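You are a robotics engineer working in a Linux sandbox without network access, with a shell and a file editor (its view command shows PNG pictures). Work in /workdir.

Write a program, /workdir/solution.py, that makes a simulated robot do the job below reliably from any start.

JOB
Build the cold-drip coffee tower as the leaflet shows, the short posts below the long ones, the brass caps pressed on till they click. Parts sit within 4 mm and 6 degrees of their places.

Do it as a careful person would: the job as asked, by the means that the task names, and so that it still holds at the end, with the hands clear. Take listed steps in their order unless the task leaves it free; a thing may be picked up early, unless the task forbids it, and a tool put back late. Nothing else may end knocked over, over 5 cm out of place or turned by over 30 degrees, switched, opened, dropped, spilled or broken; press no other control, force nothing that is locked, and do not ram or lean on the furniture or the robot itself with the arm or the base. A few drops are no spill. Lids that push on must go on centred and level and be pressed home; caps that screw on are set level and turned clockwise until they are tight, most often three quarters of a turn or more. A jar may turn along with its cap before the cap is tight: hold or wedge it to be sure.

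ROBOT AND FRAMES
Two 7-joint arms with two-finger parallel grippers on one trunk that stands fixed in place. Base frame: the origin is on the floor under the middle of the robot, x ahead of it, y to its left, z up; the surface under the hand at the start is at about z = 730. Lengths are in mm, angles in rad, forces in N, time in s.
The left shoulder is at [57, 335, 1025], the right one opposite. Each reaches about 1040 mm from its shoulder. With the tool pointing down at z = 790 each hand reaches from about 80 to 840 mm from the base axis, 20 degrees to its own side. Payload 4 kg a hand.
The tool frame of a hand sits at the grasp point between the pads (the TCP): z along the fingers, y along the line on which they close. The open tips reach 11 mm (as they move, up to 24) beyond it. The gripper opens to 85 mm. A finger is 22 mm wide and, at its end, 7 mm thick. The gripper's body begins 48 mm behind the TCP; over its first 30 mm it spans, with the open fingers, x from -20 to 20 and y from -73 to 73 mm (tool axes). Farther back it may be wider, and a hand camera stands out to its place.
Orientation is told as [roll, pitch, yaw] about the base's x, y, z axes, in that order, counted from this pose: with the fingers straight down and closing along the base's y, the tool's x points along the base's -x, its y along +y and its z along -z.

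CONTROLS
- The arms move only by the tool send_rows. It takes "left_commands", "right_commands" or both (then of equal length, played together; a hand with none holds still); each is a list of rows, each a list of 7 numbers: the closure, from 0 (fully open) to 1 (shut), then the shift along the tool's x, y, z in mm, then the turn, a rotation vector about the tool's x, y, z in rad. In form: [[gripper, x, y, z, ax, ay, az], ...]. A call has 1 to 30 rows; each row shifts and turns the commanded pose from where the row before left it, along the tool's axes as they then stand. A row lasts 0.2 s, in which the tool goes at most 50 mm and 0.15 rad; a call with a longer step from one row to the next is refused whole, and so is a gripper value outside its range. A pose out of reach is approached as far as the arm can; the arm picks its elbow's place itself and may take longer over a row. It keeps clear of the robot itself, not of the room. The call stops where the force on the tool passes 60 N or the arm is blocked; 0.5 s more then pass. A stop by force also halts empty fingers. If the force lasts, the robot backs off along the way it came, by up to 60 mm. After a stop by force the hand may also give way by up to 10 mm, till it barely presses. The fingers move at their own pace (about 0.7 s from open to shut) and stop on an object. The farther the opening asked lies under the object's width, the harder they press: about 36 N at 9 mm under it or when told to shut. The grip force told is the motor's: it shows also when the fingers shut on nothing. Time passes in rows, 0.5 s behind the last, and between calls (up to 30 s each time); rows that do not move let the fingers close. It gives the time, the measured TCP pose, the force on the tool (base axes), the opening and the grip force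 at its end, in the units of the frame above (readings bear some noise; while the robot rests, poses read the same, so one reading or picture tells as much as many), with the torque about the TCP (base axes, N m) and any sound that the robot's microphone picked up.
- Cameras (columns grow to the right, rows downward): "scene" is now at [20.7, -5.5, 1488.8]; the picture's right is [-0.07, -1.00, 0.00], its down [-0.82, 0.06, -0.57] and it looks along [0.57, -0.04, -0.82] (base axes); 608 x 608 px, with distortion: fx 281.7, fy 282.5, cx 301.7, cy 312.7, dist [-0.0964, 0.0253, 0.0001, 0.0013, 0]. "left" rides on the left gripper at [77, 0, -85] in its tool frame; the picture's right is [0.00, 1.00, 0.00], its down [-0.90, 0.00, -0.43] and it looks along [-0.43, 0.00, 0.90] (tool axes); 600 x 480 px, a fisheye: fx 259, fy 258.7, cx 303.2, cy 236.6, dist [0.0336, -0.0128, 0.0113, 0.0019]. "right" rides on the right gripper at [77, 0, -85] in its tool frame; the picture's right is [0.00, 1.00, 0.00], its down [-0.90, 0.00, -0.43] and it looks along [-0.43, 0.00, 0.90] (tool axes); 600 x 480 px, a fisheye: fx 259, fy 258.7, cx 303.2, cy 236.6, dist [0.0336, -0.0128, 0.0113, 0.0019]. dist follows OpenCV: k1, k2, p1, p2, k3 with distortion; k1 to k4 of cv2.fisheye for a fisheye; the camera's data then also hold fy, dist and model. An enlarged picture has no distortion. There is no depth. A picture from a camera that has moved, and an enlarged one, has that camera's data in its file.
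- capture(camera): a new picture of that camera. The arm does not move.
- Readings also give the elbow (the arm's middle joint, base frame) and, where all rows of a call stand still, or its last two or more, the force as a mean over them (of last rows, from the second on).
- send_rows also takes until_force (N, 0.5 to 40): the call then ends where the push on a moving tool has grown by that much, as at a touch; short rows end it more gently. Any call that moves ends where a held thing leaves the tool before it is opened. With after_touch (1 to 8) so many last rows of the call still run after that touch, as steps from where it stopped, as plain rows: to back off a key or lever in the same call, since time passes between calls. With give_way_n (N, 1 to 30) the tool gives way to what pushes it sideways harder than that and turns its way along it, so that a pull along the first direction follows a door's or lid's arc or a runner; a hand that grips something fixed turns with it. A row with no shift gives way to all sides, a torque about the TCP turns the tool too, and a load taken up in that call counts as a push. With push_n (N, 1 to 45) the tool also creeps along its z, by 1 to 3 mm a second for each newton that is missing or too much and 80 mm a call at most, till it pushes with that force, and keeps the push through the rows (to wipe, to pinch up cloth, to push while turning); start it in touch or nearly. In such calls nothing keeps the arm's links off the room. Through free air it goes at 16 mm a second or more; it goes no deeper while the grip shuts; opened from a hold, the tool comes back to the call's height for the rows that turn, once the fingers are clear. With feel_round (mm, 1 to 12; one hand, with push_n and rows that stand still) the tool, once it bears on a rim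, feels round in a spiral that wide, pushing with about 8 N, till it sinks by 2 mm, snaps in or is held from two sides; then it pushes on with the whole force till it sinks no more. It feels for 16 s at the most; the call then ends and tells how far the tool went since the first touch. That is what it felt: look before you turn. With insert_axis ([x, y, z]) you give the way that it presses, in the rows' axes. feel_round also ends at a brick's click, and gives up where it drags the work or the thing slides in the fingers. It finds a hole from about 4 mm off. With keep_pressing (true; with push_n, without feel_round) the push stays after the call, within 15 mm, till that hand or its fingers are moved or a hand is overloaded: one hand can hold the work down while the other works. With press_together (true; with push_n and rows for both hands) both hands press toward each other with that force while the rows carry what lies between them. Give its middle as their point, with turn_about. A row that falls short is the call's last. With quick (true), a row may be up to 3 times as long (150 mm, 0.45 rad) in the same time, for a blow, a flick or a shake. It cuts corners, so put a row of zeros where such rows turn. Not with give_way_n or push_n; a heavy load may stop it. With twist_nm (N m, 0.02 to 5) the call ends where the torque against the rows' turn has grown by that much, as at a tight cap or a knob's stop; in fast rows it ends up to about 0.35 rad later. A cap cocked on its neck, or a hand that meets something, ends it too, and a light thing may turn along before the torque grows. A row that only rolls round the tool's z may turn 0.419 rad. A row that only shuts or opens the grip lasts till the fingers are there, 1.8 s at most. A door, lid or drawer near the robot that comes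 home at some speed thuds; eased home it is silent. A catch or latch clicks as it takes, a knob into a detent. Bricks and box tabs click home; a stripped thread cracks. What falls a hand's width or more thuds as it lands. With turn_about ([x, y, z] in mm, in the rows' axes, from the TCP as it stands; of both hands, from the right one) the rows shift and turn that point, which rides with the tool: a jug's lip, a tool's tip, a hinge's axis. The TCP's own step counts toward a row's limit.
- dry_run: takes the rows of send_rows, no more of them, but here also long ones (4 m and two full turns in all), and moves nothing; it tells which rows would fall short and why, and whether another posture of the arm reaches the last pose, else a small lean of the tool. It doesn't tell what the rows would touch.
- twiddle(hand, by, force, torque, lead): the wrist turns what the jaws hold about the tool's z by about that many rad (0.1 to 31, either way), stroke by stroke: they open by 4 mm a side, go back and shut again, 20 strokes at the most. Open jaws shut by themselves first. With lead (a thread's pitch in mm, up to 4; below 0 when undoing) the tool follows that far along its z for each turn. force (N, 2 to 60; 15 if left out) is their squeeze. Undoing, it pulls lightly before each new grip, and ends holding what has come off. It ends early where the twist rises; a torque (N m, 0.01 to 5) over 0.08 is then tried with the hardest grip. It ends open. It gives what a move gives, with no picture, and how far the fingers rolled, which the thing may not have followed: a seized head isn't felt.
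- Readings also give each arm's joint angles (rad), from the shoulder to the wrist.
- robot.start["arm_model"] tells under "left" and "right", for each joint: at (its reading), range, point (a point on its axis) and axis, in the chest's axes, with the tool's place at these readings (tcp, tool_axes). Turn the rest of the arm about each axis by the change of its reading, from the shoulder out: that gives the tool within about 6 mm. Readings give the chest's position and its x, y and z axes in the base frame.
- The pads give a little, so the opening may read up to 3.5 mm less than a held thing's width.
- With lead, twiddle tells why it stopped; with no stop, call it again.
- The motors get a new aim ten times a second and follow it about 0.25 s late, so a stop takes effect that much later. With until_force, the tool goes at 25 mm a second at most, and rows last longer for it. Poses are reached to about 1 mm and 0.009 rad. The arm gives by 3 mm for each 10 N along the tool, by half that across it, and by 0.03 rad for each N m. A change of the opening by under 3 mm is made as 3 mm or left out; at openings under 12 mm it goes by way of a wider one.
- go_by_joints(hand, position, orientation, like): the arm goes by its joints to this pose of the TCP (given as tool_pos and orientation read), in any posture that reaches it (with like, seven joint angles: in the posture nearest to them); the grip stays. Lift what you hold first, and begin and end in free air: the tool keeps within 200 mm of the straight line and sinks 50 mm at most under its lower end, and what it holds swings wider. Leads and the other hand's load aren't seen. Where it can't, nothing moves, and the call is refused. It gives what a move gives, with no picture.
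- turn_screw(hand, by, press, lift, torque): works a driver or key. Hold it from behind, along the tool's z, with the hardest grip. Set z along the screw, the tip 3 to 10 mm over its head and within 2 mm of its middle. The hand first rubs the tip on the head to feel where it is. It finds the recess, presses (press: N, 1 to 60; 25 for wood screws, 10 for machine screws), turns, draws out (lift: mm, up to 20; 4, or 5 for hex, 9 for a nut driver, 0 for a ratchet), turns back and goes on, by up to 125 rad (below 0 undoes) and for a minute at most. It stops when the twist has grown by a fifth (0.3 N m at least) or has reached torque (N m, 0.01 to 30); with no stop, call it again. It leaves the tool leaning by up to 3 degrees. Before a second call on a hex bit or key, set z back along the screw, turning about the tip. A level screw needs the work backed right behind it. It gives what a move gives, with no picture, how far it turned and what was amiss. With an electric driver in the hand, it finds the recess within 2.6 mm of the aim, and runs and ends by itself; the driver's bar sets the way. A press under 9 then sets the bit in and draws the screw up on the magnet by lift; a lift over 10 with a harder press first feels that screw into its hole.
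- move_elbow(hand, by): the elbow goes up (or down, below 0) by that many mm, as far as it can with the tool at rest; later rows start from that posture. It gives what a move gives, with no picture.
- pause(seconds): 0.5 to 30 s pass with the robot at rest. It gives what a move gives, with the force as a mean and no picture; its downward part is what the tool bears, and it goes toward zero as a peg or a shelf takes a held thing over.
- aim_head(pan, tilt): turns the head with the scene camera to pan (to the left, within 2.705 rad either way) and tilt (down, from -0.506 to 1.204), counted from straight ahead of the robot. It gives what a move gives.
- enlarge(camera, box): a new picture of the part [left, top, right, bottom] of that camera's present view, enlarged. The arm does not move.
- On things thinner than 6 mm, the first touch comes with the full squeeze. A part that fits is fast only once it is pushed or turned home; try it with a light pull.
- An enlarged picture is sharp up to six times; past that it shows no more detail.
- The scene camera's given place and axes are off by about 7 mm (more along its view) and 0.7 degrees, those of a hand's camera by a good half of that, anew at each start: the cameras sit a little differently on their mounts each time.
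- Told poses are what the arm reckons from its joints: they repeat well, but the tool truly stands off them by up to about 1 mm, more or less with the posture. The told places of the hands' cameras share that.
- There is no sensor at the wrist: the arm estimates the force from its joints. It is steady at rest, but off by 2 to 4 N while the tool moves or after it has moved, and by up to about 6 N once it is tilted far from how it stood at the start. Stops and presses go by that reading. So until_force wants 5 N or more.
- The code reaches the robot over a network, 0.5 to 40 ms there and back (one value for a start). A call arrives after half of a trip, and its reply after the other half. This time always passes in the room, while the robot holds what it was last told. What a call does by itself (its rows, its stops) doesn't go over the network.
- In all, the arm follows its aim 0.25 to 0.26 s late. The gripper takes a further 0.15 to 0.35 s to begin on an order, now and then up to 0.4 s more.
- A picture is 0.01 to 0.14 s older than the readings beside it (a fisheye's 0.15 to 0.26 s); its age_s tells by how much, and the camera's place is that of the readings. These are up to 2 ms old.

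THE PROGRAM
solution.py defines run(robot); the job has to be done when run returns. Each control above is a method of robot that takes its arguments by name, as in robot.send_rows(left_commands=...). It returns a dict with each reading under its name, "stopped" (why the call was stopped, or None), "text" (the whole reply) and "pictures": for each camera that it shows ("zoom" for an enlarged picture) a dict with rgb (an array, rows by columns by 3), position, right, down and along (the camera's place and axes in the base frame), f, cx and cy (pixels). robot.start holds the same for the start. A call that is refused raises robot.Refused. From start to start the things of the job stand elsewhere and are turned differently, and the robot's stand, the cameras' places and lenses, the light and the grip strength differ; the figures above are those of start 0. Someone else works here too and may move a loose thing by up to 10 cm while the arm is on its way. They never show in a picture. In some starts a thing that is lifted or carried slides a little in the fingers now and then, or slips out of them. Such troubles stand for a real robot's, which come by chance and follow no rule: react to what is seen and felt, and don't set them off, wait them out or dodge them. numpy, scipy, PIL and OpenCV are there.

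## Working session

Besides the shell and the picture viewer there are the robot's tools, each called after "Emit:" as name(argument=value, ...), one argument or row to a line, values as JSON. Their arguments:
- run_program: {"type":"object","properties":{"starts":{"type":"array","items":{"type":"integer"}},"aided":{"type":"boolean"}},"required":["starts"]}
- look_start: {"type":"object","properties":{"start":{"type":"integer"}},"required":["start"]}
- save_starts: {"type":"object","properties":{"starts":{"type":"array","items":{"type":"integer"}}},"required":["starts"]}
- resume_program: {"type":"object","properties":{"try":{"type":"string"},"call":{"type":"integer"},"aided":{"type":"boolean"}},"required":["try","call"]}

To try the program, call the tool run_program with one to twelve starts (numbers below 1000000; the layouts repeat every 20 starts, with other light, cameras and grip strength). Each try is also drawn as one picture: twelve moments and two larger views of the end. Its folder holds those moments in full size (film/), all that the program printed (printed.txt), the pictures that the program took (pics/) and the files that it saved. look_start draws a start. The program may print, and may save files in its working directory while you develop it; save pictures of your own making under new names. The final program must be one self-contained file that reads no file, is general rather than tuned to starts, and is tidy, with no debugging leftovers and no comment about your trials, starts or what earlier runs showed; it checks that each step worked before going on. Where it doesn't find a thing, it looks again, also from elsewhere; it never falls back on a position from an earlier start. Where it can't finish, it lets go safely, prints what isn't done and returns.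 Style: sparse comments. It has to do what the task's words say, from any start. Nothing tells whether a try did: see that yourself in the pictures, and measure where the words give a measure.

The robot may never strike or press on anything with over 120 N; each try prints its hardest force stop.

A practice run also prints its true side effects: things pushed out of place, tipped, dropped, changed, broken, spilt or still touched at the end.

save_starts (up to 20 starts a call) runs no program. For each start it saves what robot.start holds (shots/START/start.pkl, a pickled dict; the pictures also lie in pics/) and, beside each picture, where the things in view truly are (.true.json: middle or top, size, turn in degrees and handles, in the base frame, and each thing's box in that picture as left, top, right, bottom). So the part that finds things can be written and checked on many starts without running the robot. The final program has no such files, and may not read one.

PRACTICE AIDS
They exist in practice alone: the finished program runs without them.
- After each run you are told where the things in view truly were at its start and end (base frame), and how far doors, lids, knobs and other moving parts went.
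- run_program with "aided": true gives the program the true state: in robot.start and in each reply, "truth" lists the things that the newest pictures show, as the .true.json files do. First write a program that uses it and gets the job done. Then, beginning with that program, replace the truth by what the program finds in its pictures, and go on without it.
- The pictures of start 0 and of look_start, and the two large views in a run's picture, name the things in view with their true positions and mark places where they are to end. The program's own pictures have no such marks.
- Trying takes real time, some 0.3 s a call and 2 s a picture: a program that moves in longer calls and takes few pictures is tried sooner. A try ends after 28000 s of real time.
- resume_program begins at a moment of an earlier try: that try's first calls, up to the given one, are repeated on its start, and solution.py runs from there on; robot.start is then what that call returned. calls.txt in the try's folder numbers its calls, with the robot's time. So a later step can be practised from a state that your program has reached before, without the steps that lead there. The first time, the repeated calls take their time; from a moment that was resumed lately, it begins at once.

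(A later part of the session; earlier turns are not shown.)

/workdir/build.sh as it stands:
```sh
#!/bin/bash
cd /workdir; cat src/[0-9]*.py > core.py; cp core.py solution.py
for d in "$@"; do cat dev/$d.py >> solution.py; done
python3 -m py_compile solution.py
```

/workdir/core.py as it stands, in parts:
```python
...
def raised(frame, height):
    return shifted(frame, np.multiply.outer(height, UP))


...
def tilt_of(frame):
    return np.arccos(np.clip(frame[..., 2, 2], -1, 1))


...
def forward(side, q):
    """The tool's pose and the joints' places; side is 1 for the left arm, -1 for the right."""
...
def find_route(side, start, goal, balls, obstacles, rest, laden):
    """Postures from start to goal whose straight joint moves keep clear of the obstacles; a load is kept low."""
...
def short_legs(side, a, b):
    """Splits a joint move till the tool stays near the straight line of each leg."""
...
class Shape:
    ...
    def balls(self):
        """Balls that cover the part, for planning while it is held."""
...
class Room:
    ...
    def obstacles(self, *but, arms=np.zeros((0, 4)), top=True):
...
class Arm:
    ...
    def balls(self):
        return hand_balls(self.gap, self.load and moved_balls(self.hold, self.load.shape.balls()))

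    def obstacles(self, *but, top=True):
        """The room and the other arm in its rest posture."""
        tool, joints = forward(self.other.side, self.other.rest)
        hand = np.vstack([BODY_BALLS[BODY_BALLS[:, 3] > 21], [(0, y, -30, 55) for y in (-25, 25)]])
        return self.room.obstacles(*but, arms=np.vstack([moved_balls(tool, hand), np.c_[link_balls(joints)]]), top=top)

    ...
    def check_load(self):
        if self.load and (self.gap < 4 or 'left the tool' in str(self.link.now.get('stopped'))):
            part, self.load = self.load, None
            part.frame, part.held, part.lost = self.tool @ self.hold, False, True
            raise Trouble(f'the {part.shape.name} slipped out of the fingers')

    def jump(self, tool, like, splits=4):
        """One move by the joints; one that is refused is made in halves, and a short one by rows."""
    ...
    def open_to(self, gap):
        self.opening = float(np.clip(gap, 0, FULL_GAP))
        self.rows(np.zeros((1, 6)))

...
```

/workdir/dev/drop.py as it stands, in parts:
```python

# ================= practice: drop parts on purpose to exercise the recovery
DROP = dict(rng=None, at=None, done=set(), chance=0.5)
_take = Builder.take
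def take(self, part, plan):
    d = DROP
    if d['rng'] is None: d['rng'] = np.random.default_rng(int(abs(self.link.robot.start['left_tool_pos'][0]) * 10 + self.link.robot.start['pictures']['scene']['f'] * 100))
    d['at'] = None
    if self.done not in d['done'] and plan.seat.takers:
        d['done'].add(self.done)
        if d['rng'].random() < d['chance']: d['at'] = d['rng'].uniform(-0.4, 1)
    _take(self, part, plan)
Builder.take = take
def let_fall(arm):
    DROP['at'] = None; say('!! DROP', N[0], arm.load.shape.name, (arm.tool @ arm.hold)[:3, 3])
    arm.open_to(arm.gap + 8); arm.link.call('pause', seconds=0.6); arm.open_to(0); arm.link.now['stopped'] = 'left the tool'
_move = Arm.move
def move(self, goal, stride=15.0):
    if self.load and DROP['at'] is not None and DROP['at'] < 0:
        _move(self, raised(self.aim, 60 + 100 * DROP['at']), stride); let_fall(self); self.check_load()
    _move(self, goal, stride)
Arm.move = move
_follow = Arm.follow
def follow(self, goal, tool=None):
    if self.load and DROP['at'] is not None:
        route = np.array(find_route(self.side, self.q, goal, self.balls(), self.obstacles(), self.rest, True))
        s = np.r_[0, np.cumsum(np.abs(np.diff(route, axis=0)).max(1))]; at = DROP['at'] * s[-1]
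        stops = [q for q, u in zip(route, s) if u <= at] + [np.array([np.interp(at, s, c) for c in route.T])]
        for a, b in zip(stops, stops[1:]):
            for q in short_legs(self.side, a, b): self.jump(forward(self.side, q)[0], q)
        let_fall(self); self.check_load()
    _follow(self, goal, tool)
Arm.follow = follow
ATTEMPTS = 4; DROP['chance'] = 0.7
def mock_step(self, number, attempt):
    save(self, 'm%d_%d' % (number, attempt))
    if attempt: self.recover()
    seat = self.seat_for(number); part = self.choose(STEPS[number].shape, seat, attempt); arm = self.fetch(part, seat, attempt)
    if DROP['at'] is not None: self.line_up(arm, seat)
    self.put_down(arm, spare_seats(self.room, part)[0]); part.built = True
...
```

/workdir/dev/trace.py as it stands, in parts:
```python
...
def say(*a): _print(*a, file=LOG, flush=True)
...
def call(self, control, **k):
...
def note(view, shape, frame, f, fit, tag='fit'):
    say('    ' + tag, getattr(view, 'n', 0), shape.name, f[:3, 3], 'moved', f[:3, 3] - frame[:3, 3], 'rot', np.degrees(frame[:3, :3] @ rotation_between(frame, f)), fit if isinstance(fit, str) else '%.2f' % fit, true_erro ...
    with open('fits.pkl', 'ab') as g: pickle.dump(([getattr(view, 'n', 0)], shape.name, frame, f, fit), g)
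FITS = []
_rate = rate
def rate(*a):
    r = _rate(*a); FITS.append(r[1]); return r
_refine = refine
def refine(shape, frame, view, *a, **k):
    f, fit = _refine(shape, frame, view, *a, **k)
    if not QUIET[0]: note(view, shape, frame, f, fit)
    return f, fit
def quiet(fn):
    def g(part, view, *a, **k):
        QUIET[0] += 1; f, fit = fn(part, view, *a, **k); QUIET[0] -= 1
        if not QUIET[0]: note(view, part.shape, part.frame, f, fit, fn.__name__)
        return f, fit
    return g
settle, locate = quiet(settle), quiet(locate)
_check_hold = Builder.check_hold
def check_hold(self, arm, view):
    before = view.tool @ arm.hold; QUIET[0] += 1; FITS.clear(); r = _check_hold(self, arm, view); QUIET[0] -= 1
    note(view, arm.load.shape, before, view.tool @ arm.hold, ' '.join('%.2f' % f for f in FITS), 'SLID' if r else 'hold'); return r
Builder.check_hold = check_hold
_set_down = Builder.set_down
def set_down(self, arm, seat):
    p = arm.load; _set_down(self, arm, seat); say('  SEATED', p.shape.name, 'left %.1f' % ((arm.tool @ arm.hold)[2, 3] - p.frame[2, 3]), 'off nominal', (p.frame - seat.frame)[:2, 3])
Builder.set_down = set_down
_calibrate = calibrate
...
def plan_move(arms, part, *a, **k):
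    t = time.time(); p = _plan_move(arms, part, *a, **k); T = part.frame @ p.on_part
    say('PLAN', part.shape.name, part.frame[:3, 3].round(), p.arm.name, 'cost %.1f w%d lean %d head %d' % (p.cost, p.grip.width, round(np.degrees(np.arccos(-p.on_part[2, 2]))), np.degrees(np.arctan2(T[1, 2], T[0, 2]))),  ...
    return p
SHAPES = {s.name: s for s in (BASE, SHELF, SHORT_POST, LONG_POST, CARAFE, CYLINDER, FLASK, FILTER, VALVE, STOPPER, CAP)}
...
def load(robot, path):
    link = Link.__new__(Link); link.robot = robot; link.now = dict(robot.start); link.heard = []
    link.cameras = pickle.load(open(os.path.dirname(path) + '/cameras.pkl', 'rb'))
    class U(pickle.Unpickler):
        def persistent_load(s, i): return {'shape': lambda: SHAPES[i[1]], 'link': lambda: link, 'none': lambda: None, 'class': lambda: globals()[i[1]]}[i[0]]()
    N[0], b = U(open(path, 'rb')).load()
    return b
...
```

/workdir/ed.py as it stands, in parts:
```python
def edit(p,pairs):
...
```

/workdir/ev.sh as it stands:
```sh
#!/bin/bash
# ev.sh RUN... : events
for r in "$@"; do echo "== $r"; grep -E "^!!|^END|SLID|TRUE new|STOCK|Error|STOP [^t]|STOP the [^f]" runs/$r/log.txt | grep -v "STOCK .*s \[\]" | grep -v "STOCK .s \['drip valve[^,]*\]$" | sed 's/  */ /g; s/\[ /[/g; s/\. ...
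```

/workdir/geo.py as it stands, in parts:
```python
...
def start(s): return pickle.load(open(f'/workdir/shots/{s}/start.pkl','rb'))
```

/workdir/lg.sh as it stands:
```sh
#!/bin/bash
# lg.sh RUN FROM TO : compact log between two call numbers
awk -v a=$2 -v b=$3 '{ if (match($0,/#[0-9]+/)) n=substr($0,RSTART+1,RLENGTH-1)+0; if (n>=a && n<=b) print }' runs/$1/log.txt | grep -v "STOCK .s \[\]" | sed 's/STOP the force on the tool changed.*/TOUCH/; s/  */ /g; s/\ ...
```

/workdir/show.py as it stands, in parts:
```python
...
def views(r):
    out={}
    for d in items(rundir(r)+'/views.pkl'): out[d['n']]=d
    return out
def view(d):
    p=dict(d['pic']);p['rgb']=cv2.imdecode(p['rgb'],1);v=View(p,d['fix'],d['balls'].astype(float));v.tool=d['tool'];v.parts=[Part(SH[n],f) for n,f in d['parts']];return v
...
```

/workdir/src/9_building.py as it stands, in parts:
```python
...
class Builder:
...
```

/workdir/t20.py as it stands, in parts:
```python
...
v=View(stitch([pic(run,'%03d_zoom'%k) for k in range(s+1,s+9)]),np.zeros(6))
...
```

```bash
cd /workdir && python3 - <<'E'
from ed import edit
edit('dev/trace.py',[
("r = _rate(*a); FITS.append(r[1]); return r","r = _rate(*a); FITS.append(r); return r"),
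("    if not QUIET[0]: note(view, shape, frame, f, fit)\n    return f, fit\ndef quiet","    if not QUIET[0]: note(view[0], shape, frame, f, fit)\n    return f, fit\ndef quiet"),
("settle, locate = quiet(settle), quiet(locate)\n","""settle, locate = quiet(settle), quiet(locate)
_pin_down = pin_down
def pin_down(part, views, others, obstacles):
    t = time.time(); QUIET[0] += 1; f, fit = _pin_down(part, views, others, obstacles); QUIET[0] -= 1
    note(views[0], part.shape, part.frame, f, fit, '!! PIN %s %.0fs' % ([v.n for v in views], time.time() - t))
    with open('pins.pkl', 'ab') as g:
        pickle.dump(dict(ns=[v.n for v in views], name=part.shape.name, frame=part.frame, found=f, fit=fit, truth=TRUTH[0],
                         others=[(q.shape.name, q.frame) for q in others], boxes=obstacles.boxes, cylinders=obstacles.cylinders), g)
    return f, fit
"""),
("'%.0fs' % (time.time() - t))\n    return p","'' if p.seat.takers else 'SPARE %s tilt %.0f' % (p.seat.frame[:2, 3].round(), np.degrees(tilt_of(p.seat.frame))), '%.0fs' % (time.time() - t))\n    return p"),
])
open('dev/drop.py','w').write('''

# ================= practice: drop parts on purpose to exercise the recovery
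DROP = dict(rng=None, at=None, steps=None, count=5)
_take = Builder.take
def take(self, part, plan):
    d = DROP
    if d['rng'] is None:
        d['rng'] = np.random.default_rng(int(abs(self.link.robot.start['left_tool_pos'][0]) * 10 + self.link.robot.start['pictures']['scene']['f'] * 100))
        weights = np.array([2, 1, 1, 1, 1.5, 2, 2, 1, 1, 1, 1.5, 1, 1, 1, 2, 2, 2.])
        d['steps'] = set(d['rng'].choice(17, d['count'], replace=False, p=weights / weights.sum()).tolist()); say('!! DROPS AT', sorted(d['steps']))
    d['at'] = None
    if self.done in d['steps'] and plan.seat.takers:
        d['steps'].remove(self.done); d['at'] = d['rng'].uniform(-0.5, 1)
    _take(self, part, plan)
Builder.take = take
def let_fall(arm):
    DROP['at'] = None; say('!! DROP', N[0], arm.load.shape.name, (arm.tool @ arm.hold)[:3, 3])
    arm.open_to(arm.gap + 16); arm.link.call('pause', seconds=1.0); arm.open_to(0); arm.link.now['stopped'] = 'left the tool'
_move = Arm.move
def move(self, goal, stride=15.0):
    if self.load and DROP['at'] is not None and DROP['at'] < 0:
        _move(self, raised(self.aim, 60 + 80 * DROP['at']), stride); let_fall(self); self.check_load()
    _move(self, goal, stride)
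Arm.move = move
_follow = Arm.follow
def follow(self, goal, tool=None):
    if self.load and DROP['at'] is not None:
        route = np.array(find_route(self.side, self.q, goal, self.balls(), self.obstacles(), self.rest, True))
        s = np.r_[0, np.cumsum(np.abs(np.diff(route, axis=0)).max(1))]; at = DROP['at'] * s[-1]
        stops = [q for q, u in zip(route, s) if u <= at] + [np.array([np.interp(at, s, c) for c in route.T])]
        for a, b in zip(stops, stops[1:]):
            for q in short_legs(self.side, a, b): self.jump(forward(self.side, q)[0], q)
        let_fall(self); self.check_load()
    _follow(self, goal, tool)
Arm.follow = follow
ATTEMPTS = 6
''')
E
./build.sh trace drop; cat t4.py; cat t20.py; cat st.py; cat show.py
```

```text
from viz import *
import time,sys
ims=[];cv2.setNumThreads(1)
for s in map(int,sys.argv[1:]):
    log=pickle.load(open(f'runs/007_start{s}/log.pkl','rb'))
    R=Room();R.furnish(View(log[0],np.zeros(6)));t=time.time()
    v=View(stitch(log[1:]),np.zeros(6));R.take_stock(v);tr=truth(s);t1=time.time()-t
    b=[p for p in tr if p.shape is BASE][0];off=b.frame[:3,3]-R.base.frame[:3,3]
    out=[]
    for p in tr:
        c=[q for q in R.standing() if q.shape is p.shape]
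        if not c: out.append(p.shape.name+' missing');continue
        q=min(c,key=lambda q:np.linalg.norm(q.middle+off-p.middle));d=np.linalg.norm(q.middle+off-p.middle)
        dy=(np.degrees(yaw_of(q.frame)-yaw_of(p.frame))+60)%120-60 if p.shape in(BASE,SHELF) else np.degrees(np.arccos(np.clip(p.frame[:3,2]@q.frame[:3,2],-1,1)))
        if d>12 or abs(dy)>4: out.append('%s d%d a%d'%(p.shape.name,d,dy))
    out.append('valve z%d'%[p for p in R.parts if p.shape is VALVE][0].frame[2,3]);fr=[p.frame for p in R.parts];t=time.time();R.take_stock(v)
    print(s,len(R.standing()),out,'again',[p.shape.name for p,f in zip(R.parts,fr) if p.frame is not f or p.lost],round(t1),round(time.time()-t))
    im=np.array(draw(v,R.standing(),stretch=True))
    for F,h,z in((R.block,BLOCK_HALF,38),(R.rack,RACK_HALF,14)):
        cv2.polylines(im,[v.project(carry(F,np.array([[1,1,1],[1,-1,1],[-1,-1,1],[-1,1,1]])*[*h[:2],z])).astype(np.int32)],True,(255,255,0),2)
    ims.append(Image.fromarray(im).crop((0,150,1676,900)))

from t19 import *
run='019_start37'
s=5
room=Room();room.furnish(View(pic(run,'%03d_scene'%s),np.zeros(6)))
v=View(stitch([pic(run,'%03d_zoom'%k) for k in range(s+1,s+9)]),np.zeros(6))
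room.take_stock(v)
draw(v,room.standing(),k=0.8).save('my/a.png')
"""load(run,name) -> builder with a dummy link"""
from viz import *
import core, pickle
np.set_printoptions(precision=2,suppress=True,linewidth=200)
def load(run,name):
    link=Link.__new__(Link);link.now={};link.heard=[];link.cameras=pickle.load(open('runs/%s/cameras.pkl'%run,'rb'))
    class U(pickle.Unpickler):
        def persistent_load(s,i): return {'shape':lambda:SH[i[1]],'link':lambda:link,'none':lambda:None,'class':lambda:getattr(core,i[1])}[i[0]]()
    n,b=U(open('runs/%s/state_%s.pkl'%(run,name),'rb')).load()
    return b
def put(arm,q,gap=30):
    T=forward(arm.side,q)[0];n=arm.link.now
    n[arm.name+'_tool_pos']=T[:3,3];n[arm.name+'_orientation']=Rotation.from_matrix(T[:3,:3]@FINGERS_DOWN).as_euler('xyz');n[arm.name+'_joint angles']=q;n[arm.name+'_finger_gap']=gap
"""show.py RUN n n n ... : draws the fits on those views (n+ = no overlay)"""
from viz import *
import sys,glob
def items(f):
    with open(f,'rb') as g:
        while True:
            try: yield pickle.load(g)
            except EOFError: return
def rundir(r): return sorted(glob.glob('/workdir/runs/%s*'%r))[-1]
def views(r):
    out={}
    for d in items(rundir(r)+'/views.pkl'): out[d['n']]=d
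    return out
def view(d):
    p=dict(d['pic']);p['rgb']=cv2.imdecode(p['rgb'],1);v=View(p,d['fix'],d['balls'].astype(float));v.tool=d['tool'];v.parts=[Part(SH[n],f) for n,f in d['parts']];return v
if __name__=='__main__':
    V=views(sys.argv[1]);F=list(items(rundir(sys.argv[1])+'/fits.pkl'));ims=[]
    for a in sys.argv[2:]:
        n=int(a.strip('+'));v=view(V[n]);ps=[Part(SH[f[1]],f[3]) for f in F if n in f[0]] if '+' not in a else []
        oth=[p for p in v.parts if not any(q.shape is p.shape and np.linalg.norm(q.frame[:3,3]-p.frame[:3,3])<30 for q in ps)]
        ims.append(draw(v,ps,oth+ps,stretch=True))
    mont('my/a.png',ims,min(3,len(ims)))
```

```bash
cd /workdir && time python3 t4.py 0 1 2 3 4 5 6 7 8 9 2>&1 | tail -12; time python3 t20.py; nproc; free -g | head -2
```

```text
0 18 ['brass cap d3 a10', 'valve z730'] again [] 10 1
1 17 ['flask stopper missing', 'brass cap d1 a4', 'valve z730'] again ['flask stopper'] 11 1
2 18 ['valve z730'] again [] 10 1
3 18 ['brass cap d2 a6', 'valve z730'] again [] 11 1
4 18 ['brass cap d9 a179', 'valve z736'] again ['drip valve'] 10 1
5 18 ['brass cap d6 a25', 'valve z736'] again ['drip valve'] 10 1
6 18 ['brass cap d6 a179', 'valve z730'] again [] 10 1
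7 18 ['brass cap d1 a179', 'valve z736'] again ['drip valve'] 11 1
8 18 ['brass cap d14 a5', 'valve z736'] again ['drip valve'] 10 1
9 18 ['valve z736'] again ['drip valve'] 10 1
2
               total        used        free      shared  buff/cache   available
Mem:               3           0           3           0           0           3
real	1m57.724s
user	2m11.439s
sys	0m4.257s

real	0m11.092s
user	0m12.114s
sys	0m0.809s
```

View /workdir/my/a.png

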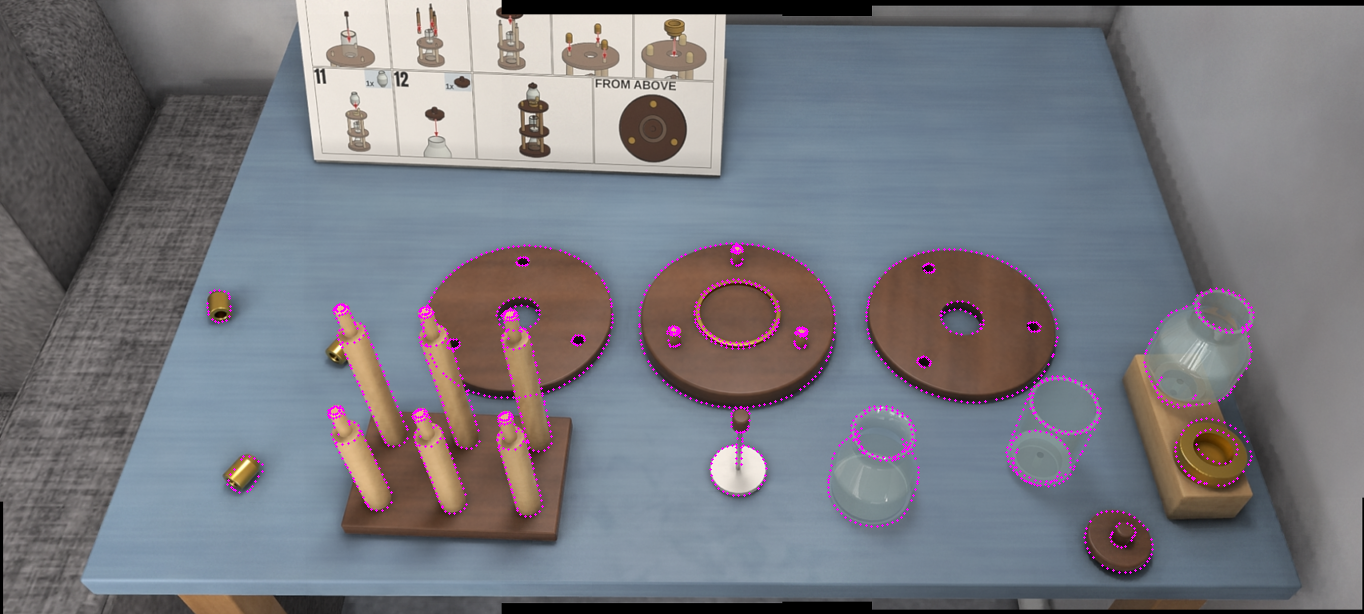

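Emit:
run_program(
  starts=[41,42,43,44],
  aided=true,
)

```text
start 41: the program ran to its end; ended at 1551 s after 761 calls; force stops 0; side effects: none; picture: runs/020_start41/film.png
truly, at the start (base frame, mm): tower base middle [581.0, -34.0, 749.0], turned -92.0 degrees; glass carafe middle [429.0, -225.0, 773.0], turned -48.0 degrees; short post middle [428.0, 241.0, 808.0], turned -85.0 degrees; short post middle [434.0, 181.0, 808.0], turned -85.0 degrees; short post middle [439.0, 121.0, 808.0], turned -85.0 degrees; round shelf middle [636.0, 167.0, 736.0], turned 2.0 degrees; long post middle [488.0, 246.0, 828.0], turned -85.0 degrees; long post middle [493.0, 186.0, 828.0], turned -85.0 degrees; long post middle [499.0, 126.0, 828.0], turned -85.0 degrees; round shelf middle [628.0, -243.0, 736.0], turned -103.0 degrees; glass cylinder middle [421.0, -54.0, 775.0], turned 85.0 degrees; coffee filter middle [474.0, -346.0, 772.0], turned 160.0 degrees; drip valve middle [541.0, -418.0, 754.0], turned -1.0 degrees; water flask middle [717.0, -417.0, 811.0], turned -91.0 degrees; flask stopper middle [429.0, -470.0, 745.0], turned 30.0 degrees; brass cap middle [489.0, 324.0, 739.0], turned -94.0 degrees
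truly, at the end (base frame, mm): tower base middle [581.0, -34.0, 749.0], turned -91.0 degrees; glass carafe middle [580.0, -33.0, 793.0], turned -58.0 degrees; short post middle [547.0, -89.0, 814.0], turned 133.0 degrees; short post middle [550.0, 22.0, 814.0], turned -167.0 degrees; short post middle [645.0, -36.0, 814.0], turned -124.0 degrees; round shelf middle [581.0, -34.0, 856.0], turned 29.0 degrees; long post middle [547.0, -89.0, 946.0], turned -104.0 degrees; long post middle [550.0, 22.0, 946.0], turned -89.0 degrees; long post middle [645.0, -36.0, 946.0], turned -61.0 degrees; round shelf middle [580.0, -34.0, 1008.0], turned 149.0 degrees; glass cylinder middle [582.0, -33.0, 895.0], turned 56.0 degrees; coffee filter middle [582.0, -32.0, 909.0], turned 174.0 degrees; drip valve middle [580.0, -33.0, 1006.0], turned 135.0 degrees; water flask middle [581.0, -33.0, 1073.0], turned -62.0 degrees; flask stopper middle [581.0, -33.0, 1135.0], turned -170.0 degrees; brass cap middle [645.0, -36.0, 1028.0], turned 105.0 degrees
Trouble: the glass carafe slipped out of the fingers.
Trouble: the glass cylinder slipped out of the fingers.
Trouble: the brass cap slipped out of the fingers.
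Trouble: the water flask slipped out of the fingers.
Trouble: the water flask is not where it was.
Trouble: the flask stopper slipped out of the fingers.
The tower is built.

start 42: the program ran to its end; ended at 1560 s after 740 calls; force stops 0; side effects: none; picture: runs/020_start42/film.png
truly, at the start (base frame, mm): tower base middle [619.0, -31.0, 749.0], turned -91.0 degrees; glass carafe middle [457.0, -30.0, 773.0], turned 141.0 degrees; short post middle [468.0, 251.0, 808.0], turned -88.0 degrees; short post middle [470.0, 191.0, 808.0], turned -88.0 degrees; short post middle [473.0, 131.0, 808.0], turned -88.0 degrees; round shelf middle [704.0, 249.0, 736.0], turned -15.0 degrees; long post middle [528.0, 253.0, 828.0], turned -88.0 degrees; long post middle [530.0, 193.0, 828.0], turned -88.0 degrees; long post middle [532.0, 133.0, 828.0], turned -88.0 degrees; round shelf middle [663.0, -244.0, 736.0], turned -105.0 degrees; glass cylinder middle [508.0, -206.0, 775.0], turned -67.0 degrees; coffee filter middle [493.0, -311.0, 772.0], turned 7.0 degrees; drip valve middle [572.0, -483.0, 754.0], turned 106.0 degrees; water flask middle [688.0, -412.0, 811.0], turned -91.0 degrees; flask stopper middle [483.0, -418.0, 745.0], turned -166.0 degrees; brass cap middle [488.0, 319.0, 739.0], turned -158.0 degrees
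truly, at the end (base frame, mm): tower base middle [618.0, -31.0, 749.0], turned -91.0 degrees; glass carafe middle [619.0, -31.0, 793.0], turned 166.0 degrees; short post middle [586.0, -86.0, 814.0], turned 137.0 degrees; short post middle [587.0, 25.0, 814.0], turned -165.0 degrees; short post middle [682.0, -32.0, 814.0], turned -138.0 degrees; round shelf middle [619.0, -32.0, 856.0], turned -91.0 degrees; long post middle [586.0, -86.0, 946.0], turned -107.0 degrees; long post middle [587.0, 25.0, 946.0], turned -133.0 degrees; long post middle [682.0, -32.0, 946.0], turned -47.0 degrees; round shelf middle [618.0, -31.0, 1008.0], turned 29.0 degrees; glass cylinder middle [619.0, -32.0, 895.0], turned 77.0 degrees; coffee filter middle [619.0, -33.0, 909.0], turned 19.0 degrees; drip valve middle [618.0, -31.0, 1006.0], turned -117.0 degrees; water flask middle [618.0, -31.0, 1073.0], turned -171.0 degrees; flask stopper middle [617.0, -32.0, 1135.0], turned -32.0 degrees; brass cap middle [586.0, -86.0, 1028.0], turned -151.0 degrees
Trouble: the glass carafe slipped out of the fingers.
Trouble: the glass carafe is not where it was.
Trouble: the short post slipped out of the fingers.
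Trouble: the glass cylinder slipped out of the fingers.
Trouble: the round shelf slipped out of the fingers.
Trouble: the brass cap slipped out of the fingers.
Trouble: the water flask slipped out of the fingers.
The tower is built.

start 43: the program ran to its end; ended at 2078 s after 960 calls; force stops 0; side effects: none; picture: runs/020_start43/film.png
truly, at the start (base frame, mm): tower base middle [596.0, 20.0, 749.0], turned -86.0 degrees; glass carafe middle [439.0, -105.0, 773.0], turned 111.0 degrees; short post middle [424.0, 305.0, 808.0], turned -82.0 degrees; short post middle [433.0, 246.0, 808.0], turned -82.0 degrees; short post middle [442.0, 186.0, 808.0], turned -82.0 degrees; round shelf middle [668.0, 264.0, 736.0], turned -80.0 degrees; long post middle [484.0, 314.0, 828.0], turned -82.0 degrees; long post middle [492.0, 254.0, 828.0], turned -82.0 degrees; long post middle [501.0, 195.0, 828.0], turned -82.0 degrees; round shelf middle [620.0, -205.0, 736.0], turned -115.0 degrees; glass cylinder middle [451.0, -224.0, 775.0], turned -74.0 degrees; coffee filter middle [464.0, -303.0, 772.0], turned -4.0 degrees; drip valve middle [516.0, -390.0, 754.0], turned 86.0 degrees; water flask middle [683.0, -371.0, 811.0], turned -89.0 degrees; flask stopper middle [439.0, -404.0, 745.0], turned -57.0 degrees; brass cap middle [427.0, 59.0, 739.0], turned 174.0 degrees
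truly, at the end (base frame, mm): tower base middle [595.0, 20.0, 749.0], turned -86.0 degrees; glass carafe middle [596.0, 21.0, 793.0], turned 82.0 degrees; short post middle [559.0, 73.0, 814.0], turned -159.0 degrees; short post middle [568.0, -37.0, 814.0], turned -146.0 degrees; short post middle [659.0, 25.0, 814.0], turned -131.0 degrees; round shelf middle [596.0, 20.0, 856.0], turned -85.0 degrees; long post middle [559.0, 73.0, 946.0], turned -86.0 degrees; long post middle [568.0, -37.0, 946.0], turned 145.0 degrees; long post middle [659.0, 25.0, 946.0], turned -73.0 degrees; round shelf middle [596.0, 21.0, 1008.0], turned -86.0 degrees; glass cylinder middle [595.0, 20.0, 895.0], turned 34.0 degrees; coffee filter middle [595.0, 21.0, 909.0], turned -70.0 degrees; drip valve middle [595.0, 21.0, 1006.0], turned -76.0 degrees; water flask middle [595.0, 22.0, 1073.0], turned 7.0 degrees; flask stopper middle [595.0, 21.0, 1135.0], turned 11.0 degrees; brass cap middle [559.0, 73.0, 1028.0], turned 95.0 degrees
Trouble: the short post slipped out of the fingers.
Trouble: the glass cylinder slipped out of the fingers.
Trouble: the coffee filter slipped out of the fingers.
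Trouble: the coffee filter slipped out of the fingers.
Trouble: the coffee filter slipped out of the fingers.
Trouble: the long post slipped out of the fingers.
Trouble: the brass cap slipped out of the fingers.
Trouble: the brass cap slipped out of the fingers.
Trouble: the flask stopper slipped out of the fingers.
Trouble: the flask stopper is not where it was.
The tower is built.

start 44: the program ran to its end; ended at 1811 s after 886 calls; force stops 0; side effects: none; picture: runs/020_start44/film.png
truly, at the start (base frame, mm): tower base middle [635.0, -52.0, 749.0], turned -92.0 degrees; glass carafe middle [482.0, -77.0, 773.0], turned -99.0 degrees; short post middle [487.0, 228.0, 808.0], turned -94.0 degrees; short post middle [482.0, 168.0, 808.0], turned -94.0 degrees; short post middle [478.0, 108.0, 808.0], turned -94.0 degrees; round shelf middle [738.0, 169.0, 736.0], turned -84.0 degrees; long post middle [546.0, 224.0, 828.0], turned -94.0 degrees; long post middle [542.0, 164.0, 828.0], turned -94.0 degrees; long post middle [538.0, 104.0, 828.0], turned -94.0 degrees; round shelf middle [801.0, -279.0, 736.0], turned -179.0 degrees; glass cylinder middle [538.0, -214.0, 775.0], turned 126.0 degrees; coffee filter middle [472.0, -359.0, 772.0], turned -102.0 degrees; drip valve middle [658.0, -440.0, 760.0], turned -98.0 degrees; water flask middle [731.0, -451.0, 811.0], turned -98.0 degrees; flask stopper middle [574.0, -433.0, 745.0], turned -80.0 degrees; brass cap middle [694.0, 383.0, 739.0], turned 1.0 degrees
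truly, at the end (base frame, mm): tower base middle [635.0, -52.0, 749.0], turned -92.0 degrees; glass carafe middle [635.0, -51.0, 793.0], turned -117.0 degrees; short post middle [699.0, -54.0, 814.0], turned -76.0 degrees; short post middle [606.0, 5.0, 814.0], turned -105.0 degrees; short post middle [601.0, -107.0, 814.0], turned 165.0 degrees; round shelf middle [635.0, -52.0, 1008.0], turned -92.0 degrees; long post middle [699.0, -55.0, 946.0], turned -77.0 degrees; long post middle [606.0, 4.0, 946.0], turned -92.0 degrees; long post middle [601.0, -106.0, 946.0], turned -110.0 degrees; round shelf middle [636.0, -52.0, 856.0], turned -92.0 degrees; glass cylinder middle [636.0, -52.0, 895.0], turned 94.0 degrees; coffee filter middle [636.0, -51.0, 909.0], turned -49.0 degrees; drip valve middle [636.0, -52.0, 1006.0], turned -41.0 degrees; water flask middle [635.0, -53.0, 1073.0], turned -14.0 degrees; flask stopper middle [635.0, -52.0, 1135.0], turned -23.0 degrees; brass cap middle [699.0, -55.0, 1028.0], turned 73.0 degrees
Trouble: the glass carafe slipped out of the fingers.
Trouble: the round shelf slipped out of the fingers.
Trouble: the coffee filter slipped out of the fingers.
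Trouble: the brass cap slipped out of the fingers.
Trouble: the brass cap slipped out of the fingers.
Trouble: the brass cap slipped out of the fingers.
Trouble: the flask stopper slipped out of the fingers.
Trouble: the flask stopper slipped out of the fingers.
The tower is built.
```

```bash
cd /workdir && rm -rf old/src6 && cp -r src old/src6 && ./ev.sh 020_start41 020_start42 020_start43 020_start44 | grep -v "TRUE new\|STOCK"; grep -h "PIN" runs/020_start4*/log.txt | sed 's/  */ /g; s/.*PIN//; s/moved.*rot \[[^]]*\]//' | cut -c1-150
```

```text
== 020_start41
!! DROPS AT [0, 5, 11, 15, 16]
!! DROP 67 glass carafe [429.8 -225.5 767.7]
!! call 72 Trouble: the glass carafe slipped out of the fingers.
!! DROP 231 glass cylinder [422.4 -55.2 766.4]
!! call 236 Trouble: the glass cylinder slipped out of the fingers.
!! DROP 416 brass cap [489.3 309.1 774.5]
!! call 421 Trouble: the brass cap slipped out of the fingers.
!! REFUSED 574 go_by_joints was refused: it found no way there; nothing moved 
!! DROP 577 water flask [595.5 -23.4 1081.7]
!! call 580 Trouble: the water flask slipped out of the fingers.
!! REFUSED 593 go_by_joints was refused: it found no way there; nothing moved 
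!! call 606 Trouble: the water flask is not where it was.
!! DROP 703 flask stopper [524.2 -76 1157.1]
!! call 706 Trouble: the flask stopper slipped out of the fingers.
!! call 758 The tower is built.
END real 2432 clock 1551.4 
== 020_start42
!! DROPS AT [0, 2, 5, 13, 15]
!! DROP 64 glass carafe [635 -90.3 786.4]
!! call 67 Trouble: the glass carafe slipped out of the fingers.
!! call 89 Trouble: the glass carafe is not where it was.
!! DROP 171 short post [470.9 189.3 778.4]
!! call 176 Trouble: the short post slipped out of the fingers.
 SLID 261 round shelf [637.9 -65.5 893.3] moved [-0.4 0.1 -6.9] rot [0.2 -0 1.8] 0.07 0.71 0.77 0.76 ERR [-0.1 -0.5 -0.7] tilt 1/0
!! DROP 285 glass cylinder [554.2 -202.8 811.6]
!! call 288 Trouble: the glass cylinder slipped out of the fingers.
 #444 t890 r rows8 [0 0 -60] at [711.6 -258.2 794 ] F [1 2 0] gap 0.0 g18 STOP the held thing left the tool; the commanded pose is now the measured o 
!! call 446 Trouble: the round shelf slipped out of the fingers.
!! DROP 565 brass cap [475.5 313.5 773.7]
!! call 570 Trouble: the brass cap slipped out of the fingers.
!! REFUSED 657 go_by_joints was refused: it found no way there; nothing moved 
!! DROP 659 water flask [727.6 -206.9 946.1]
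!! call 662 Trouble: the water flask slipped out of the fingers.
!! call 738 The tower is built.
END real 2268 clock 1560.5 
== 020_start43
!! DROPS AT [2, 5, 6, 8, 16]
!! DROP 118 short post [402.1 110.7 787.1]
!! call 121 Trouble: the short post slipped out of the fingers.
 #244 t471 r rows8 [34.4 0 -49.1] at [452.2 -226.2 865.2] F [-1 1 0] gap 42.3 g0 STOP the held thing left the tool; the commanded pose is now the meas
!! call 246 Trouble: the glass cylinder slipped out of the fingers.
!! REFUSED 282 go_by_joints was refused: it found no way there; nothing moved 
!! REFUSED 282 go_by_joints was refused: it found no way there; nothing moved 
!! DROP 308 coffee filter [509.5 -20.5 989 ]
!! call 311 Trouble: the coffee filter slipped out of the fingers.
 #344 t695 r joints at [552.1 -136 956.3] F [-0 -1 0] gap 0.0 g33 STOP the held thing left the tool; the commanded pose is now the measured o ['heard:
!! call 344 Trouble: the coffee filter slipped out of the fingers.
 #393 t802 r rows8 [-26.7 -0 -53.7] at [456.4 -13.5 795.9] F [-1 -1 1] gap 0.0 g34 STOP the held thing left the tool; the commanded pose is now the me
!! call 395 Trouble: the coffee filter slipped out of the fingers.
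!! REFUSED 460 go_by_joints was refused: it found no way there; nothing moved 
!! DROP 510 long post [490.8 254.4 772 ]
!! call 515 Trouble: the long post slipped out of the fingers.
 #622 t1306 l rows8 [-20.5 -0 -56.4] at [548.7 393.3 795.9] F [0 0 1] gap 0.0 g33 STOP the held thing left the tool; the commanded pose is now the mea
!! call 624 Trouble: the brass cap slipped out of the fingers.
 #721 t1516 l rows8 [15.5 0 -58 ] at [416.8 61.1 792.4] F [1 1 0] gap 0.0 g34 STOP the held thing left the tool; the commanded pose is now the measure
!! call 723 Trouble: the brass cap slipped out of the fingers.
!! DROP 880 flask stopper [534.2 4.7 1147.6]
!! call 883 Trouble: the flask stopper slipped out of the fingers.
!! REFUSED 902 go_by_joints was refused: it found no way there; nothing moved 
!! call 907 Trouble: the flask stopper is not where it was.
!! call 955 The tower is built.
END real 2912 clock 2078.1 
== 020_start44
!! DROPS AT [0, 4, 6, 13, 16]
!! DROP 61 glass carafe [506.4 -67.1 789.3]
!! call 64 Trouble: the glass carafe slipped out of the fingers.
 #195 t384 r rows4 [0 0 -26.9] at [749.6 -278.9 774.8] F [-0 -1 1] gap 56.9 g1 STOP the held thing left the tool; the commanded pose is now the measur
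!! call 197 Trouble: the round shelf slipped out of the fingers.
!! DROP 281 coffee filter [592.3 -91.1 974.8]
!! call 284 Trouble: the coffee filter slipped out of the fingers.
 SLID 431 round shelf [634.3 -52.9 1036.9] moved [0.2 -0.8 -1 ] rot [-3.8 -0.4 -0.4] 0.58 0.57 0.74 0.89 ERR [-0.8 0.5 -0.1] tilt 4/4
 #457 t867 l joints at [708.3 118.8 1094.9] F [0 -0 1] gap 0.0 g29 STOP the held thing left the tool; the commanded pose is now the measured o ['heard
!! call 457 Trouble: the brass cap slipped out of the fingers.
 #492 t938 l joints at [732.4 274.1 882.7] F [1 -0 3] gap 0.0 g27 STOP the held thing left the tool; the commanded pose is now the measured o ['heard:
!! call 492 Trouble: the brass cap slipped out of the fingers.
 SLID 565 brass cap [697.7 -54.1 1035.8] moved [-0.2 -1.4 -2.3] rot [0 0.1 -0 ] 0.78 0.78 0.90 0.65 ERR [-0.4 -0.1 -2.9] tilt 0/0
!! DROP 630 brass cap [645.6 -109.8 1065 ]
!! call 633 Trouble: the brass cap slipped out of the fingers.
 #801 t1598 r joints at [660.3 -288 983.9] F [0 2 2] gap 0.0 g29 STOP the held thing left the tool; the commanded pose is now the measured o ['heard: 
!! call 801 Trouble: the flask stopper slipped out of the fingers.
 #838 t1704 r joints at [644.9 -248.7 973.4] F [0 0 4] gap 0.0 g26 STOP the held thing left the tool; the commanded pose is now the measured o ['heard
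!! call 838 Trouble: the flask stopper slipped out of the fingers.
!! call 885 The tower is built.
END real 2597 clock 1810.9 
 [88, 93, 99] 12s 88 glass carafe [ 432.6 -226.9 730. ]  0.59 ERR [-0.4 0.1 0. ] tilt 0/0
 [251, 254, 260] 12s 251 glass cylinder [389.7 -55.9 730. ]  0.63 ERR [-0.3 0.1 0. ] tilt 0/0
 [436, 439, 445] 9s 436 brass cap [488.5 310.4 739.4]  0.75 ERR [ 0.7 -0.4 0.4] tilt 90/90
 [597, 602, 606] 10s 597 water flask [1115.2 -509.7 838.3]  0.09 ERR [ 228.6 -262.1 30.9] tilt 90/139
 [622, 625, 628] 14s 622 water flask [ 828. -266.2 765.5]  0.32 ERR [ 0.6 -0.7 -0.5] tilt 90/90
 [655, 660, 666] 10s 655 water flask [ 588.6 -287.1 765.5]  0.46 ERR [-0.4 -0.2 0.5] tilt 90/90
 [723, 728, 735] 10s 723 flask stopper [385.8 -4.7 730. ]  0.68 ERR [ 0.8 -0.7 0. ] tilt 0/0
 [81, 86, 89] 12s 81 glass carafe [1149.1 -430.7 786.1]  0.18 ERR [ 452.8 -330.4 6.8] tilt 27/86
 [102, 107, 112] 10s 102 glass carafe [ 662.2 -118.5 744.1]  0.56 ERR [-0.5 -0.3 0.9] tilt 27/26
 [189, 193, 198] 10s 189 short post [470. 189.3 743.4]  0.70 ERR [-0. -0.7 -0.6] tilt 0/0
 [301, 307, 313] 10s 301 glass cylinder [ 559.4 -264.4 756.8]  0.44 ERR [-0.3 -0.2 -0.2] tilt 90/90
 [459, 465, 471] 9s 459 round shelf [ 662.7 -245.7 730. ]  0.94 ERR [-1.3 -0.7 0. ] tilt 0/0
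 [583, 586, 592] 11s 583 brass cap [477.8 302.2 739.4]  0.85 ERR [0.2 0. 0.4] tilt 90/90
 [675, 681, 688] 11s 675 water flask [ 697.3 -222.2 765.5]  0.50 ERR [-1.1 -0.1 -0.5] tilt 90/90
 [149, 153, 159] 8s 149 short post [430.5 104.7 739.8]  0.83 ERR [-0.8 -0.5 -0.3] tilt 82/82
 [259, 264, 269] 11s 259 glass cylinder [ 448.3 -222.8 730. ]  0.70 ERR [-1.7 0.2 0. ] tilt 0/0
 [324, 327, 332] 8s 324 coffee filter [491.7 -65.1 730. ]  0.86 ERR [-0.3 -0.1 0.5] tilt 0/0
 [370, 373, 379] 8s 370 coffee filter [511.3 -79.5 753.3]  0.81 ERR [-1.9 1.1 -0.1] tilt 101/101
 [435, 438, 444] 9s 435 coffee filter [493.8 -82.7 753.3]  0.85 ERR [-1.2 1. -0.1] tilt 101/101
 [528, 532, 538] 12s 528 long post [490.5 254.5 743.6]  0.81 ERR [-1.5 -0.5 -0.4] tilt 0/0
 [637, 641, 647] 11s 637 brass cap [575.1 406.2 739.4]  0.89 ERR [140. 336.6 0.4] tilt 90/90
 [738, 741, 744] 11s 738 brass cap [407.8 59.7 739.4]  0.90 ERR [-2. 0.3 0.4] tilt 90/90
 [772, 775, 782] 8s 772 brass cap [630.4 279.5 739.4]  0.91 ERR [-0.8 0.7 0.4] tilt 90/90
 [896, 899, 907] 10s 896 flask stopper [407.5 180.6 777. ]  0.25 ERR [-142.8 175.6 -258.6] tilt 0/116
 [922, 926, 930] 11s 922 flask stopper [ 535.7 3.5 1013.6]  0.75 ERR [-1.3 0.5 -0.4] tilt 0/0
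 [77, 80, 85] 9s 77 glass carafe [508.4 -71.7 730. ]  0.48 ERR [0.4 0.3 0. ] tilt 0/0
 [210, 214, 218] 9s 210 round shelf [ 800.6 -278.2 730. ]  0.94 ERR [-0.4 0.8 0. ] tilt 0/0
 [308, 312, 317] 11s 308 coffee filter [597.9 -85.3 884.1]  0.72 ERR [-1.2 1.3 -0.3] tilt 102/101
 [470, 474, 479] 12s 470 brass cap [754.8 391.3 739.4]  0.92 ERR [-0.5 0.1 0.4] tilt 90/90
 [505, 509, 514] 9s 505 brass cap [753.1 218.4 739.4]  0.91 ERR [-0.8 0.4 0.4] tilt 90/90
 [539, 542, 547] 9s 539 brass cap [676.8 225.1 739.4]  0.93 ERR [-0.4 0.5 0.4] tilt 90/90
 [647, 651, 655] 13s 647 brass cap [ 639.5 -103.2 1022.2]  0.88 ERR [-66.4 -36.8 -5.8] tilt 0/90
 [682, 688, 694] 14s 682 brass cap [ 560.3 -298.6 739.4]  0.81 ERR [-152. -243.4 -288. ] tilt 0/87
 [814, 820, 826] 10s 814 flask stopper [ 557.5 -304.4 730. ]  0.88 ERR [0.5 0.6 0. ] tilt 0/0
 [851, 856, 862] 8s 851 flask stopper [ 648.3 -279.2 730. ]  0.84 ERR [0.3 0.8 0. ] tilt 0/0
```

```bash
cd /workdir && ls runs/020_start41 | grep -v state_
./lg.sh 020_start41 576 700 150 | grep -v "^ #" | head -40
```

```text
calls.txt
cameras.pkl
film
film.png
fits.pkl
log.txt
pics
pins.pkl
printed.txt
solution.py
views.pkl
!! DROP 577 water flask [595.5 -23.4 1081.7]
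!! call 580 Trouble: the water flask slipped out of the fingers.
STATE 15_1 call 580 real 1630
 TRUE new place #584 water flask [734 -337 1274] tilt 58 from nearest 470
 SCENE 592
 STOCK 58s ['water flask [1089 -474 766] lying']
!! REFUSED 593 go_by_joints was refused: it found no way there; nothing moved {'hand': 'right', 'position': [969.848040648432, -404.70755604483696, 82
 TRUE new place #597 water flask [990 -410 785] tilt 0 from nearest 274
 TRUE new place #602 water flask [861 -222 766] tilt 90 from nearest 229
 !! PIN [597, 602, 606] 10s 597 water flask [1115.2 -509.7 838.3] moved [-6.1 -80.7 72.8] rot [4.3 -55 -92.3] 0.09 ERR [228.6 -262.1 30.9] tilt 90/139
!! call 606 Trouble: the water flask is not where it was.
STATE 15_2 call 606 real 1796
 SCENE 619
 STOCK 53s ['water flask [864 -224 766] lying']
 !! PIN [622, 625, 628] 14s 622 water flask [828 -266.2 765.5] moved [-3.7 1.8 0 ] rot [0 0 -1.7] 0.32 ERR [0.6 -0.7 -0.5] tilt 90/90
PLAN water flask [828 -266 766] right cost 29.9 w71 lean 120 head 52 SPARE [589 -276] tilt 90 24s
 locate 633 water flask [827.8 -266.4 765.5] moved [-0.2 -0.3 0 ] rot [0 0 -0.3] 0.31 ERR [0.8 -1.1 -0.5] tilt 90/90
 settle 635 water flask [828 -267 765.5] moved [0.2 -0.6 0 ] rot [0 0 0.2] 0.35 ERR [0.8 -1.6 -0.5] tilt 90/90
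 settle 638 water flask [830.9 -269.1 765.5] moved [2.9 -2.1 0 ] rot [0 0 0.7] 0.34 ERR [2.2 -2.4 0.5] tilt 90/90
 hold 640 water flask [830.6 -270 825.6] moved [0 0 0] rot [0 0 0] 0.30 0.31 0.30 0.34 ERR [1.9 -2.2 0.6] tilt 90/90
 hold 643 water flask [632.6 -351.1 821.5] moved [0 0 0] rot [0 0 0] 0.34 0.35 0.34 0.41 ERR [0.6 1.8 -0.4] tilt 90/90
 hold 646 water flask [589.5 -276.3 807.4] moved [0 0 0] rot [0 0 0] 0.37 0.39 0.39 0.39 ERR [0.5 1.6 -0.5] tilt 90/90
 hold 650 water flask [589.4 -275.9 765.5] moved [0 0 0] rot [0 0 0] 0.38 0.39 0.44 0.44 ERR [0.4 2 -0.3] tilt 90/90
 SEATED water flask left 0.2 off nominal [0 0]
 TRUE new place #655 water flask [534 -287 765] tilt 90 from nearest 229
 !! PIN [655, 660, 666] 10s 655 water flask [588.6 -287.1 765.5] moved [-0.4 -11.1 0 ] rot [15 0 0.1] 0.46 ERR [-0.4 -0.2 0.5] tilt 90/90
PLAN water flask [589 -287 766] right cost 3.5 w71 lean 60 head -24 1s
 locate 669 water flask [589.3 -288.5 765.5] moved [0.7 -1.4 0 ] rot [0 0 -0.6] 0.49 ERR [0.3 -1 0.5] tilt 90/90
 settle 671 water flask [589.3 -287.8 765.5] moved [-0.1 0.7 0 ] rot [0 0 0.3] 0.48 ERR [0.3 -0.6 0.5] tilt 90/90
 settle 674 water flask [589.6 -287.6 765.5] moved [0.4 0.2 0 ] rot [0 0 0.1] 0.51 ERR [0.6 -0.5 0.5] tilt 90/90
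 hold 676 water flask [589.5 -287.1 825.1] moved [0 0 0] rot [0 0 0] 0.51 0.53 0.53 0.53 ERR [0.5 -1 1.2] tilt 90/90
 hold 680 water flask [547.1 -14.8 1052.4] moved [0 0 0] rot [0 0 0] 0.57 0.60 0.62 0.62 ERR [0.9 -0.8 1.4] tilt 0/0
 settle 680 drip valve [581.1 -33.7 982 ] moved [0.5 -0.2 0 ] rot [0 0 0] 0.49 ERR [0.1 -0.7 0 ] tilt 0/0
 hold 683 water flask [581 -34.1 1038.3] moved [0 0 0] rot [0 0 0] 0.63 0.66 0.69 0.69 ERR [0.9 -1.1 1.3] tilt 0/0
 hold 687 water flask [581.6 -33.6 1019.3] moved [0 0 0] rot [0 0 0] 0.64 0.67 0.71 0.70 ERR [0.5 -0.9 1.3] tilt 0/0
 SEATED water flask left 1.3 off nominal [0.8 0.2]
 TRUE new place #690 water flask [581 -33 1073] tilt 0 from nearest 395
 fit 690 water flask [581.6 -33.7 1018 ] moved [0.5 0 0 ] rot [0 0 0] 0.61 ERR [0.6 -0.7 0 ] tilt 0/0
STATE 16 call 690 real 2208
PLAN flask stopper [426 -471 730] right cost 1.2 w14 lean 30 head -120 1s
```

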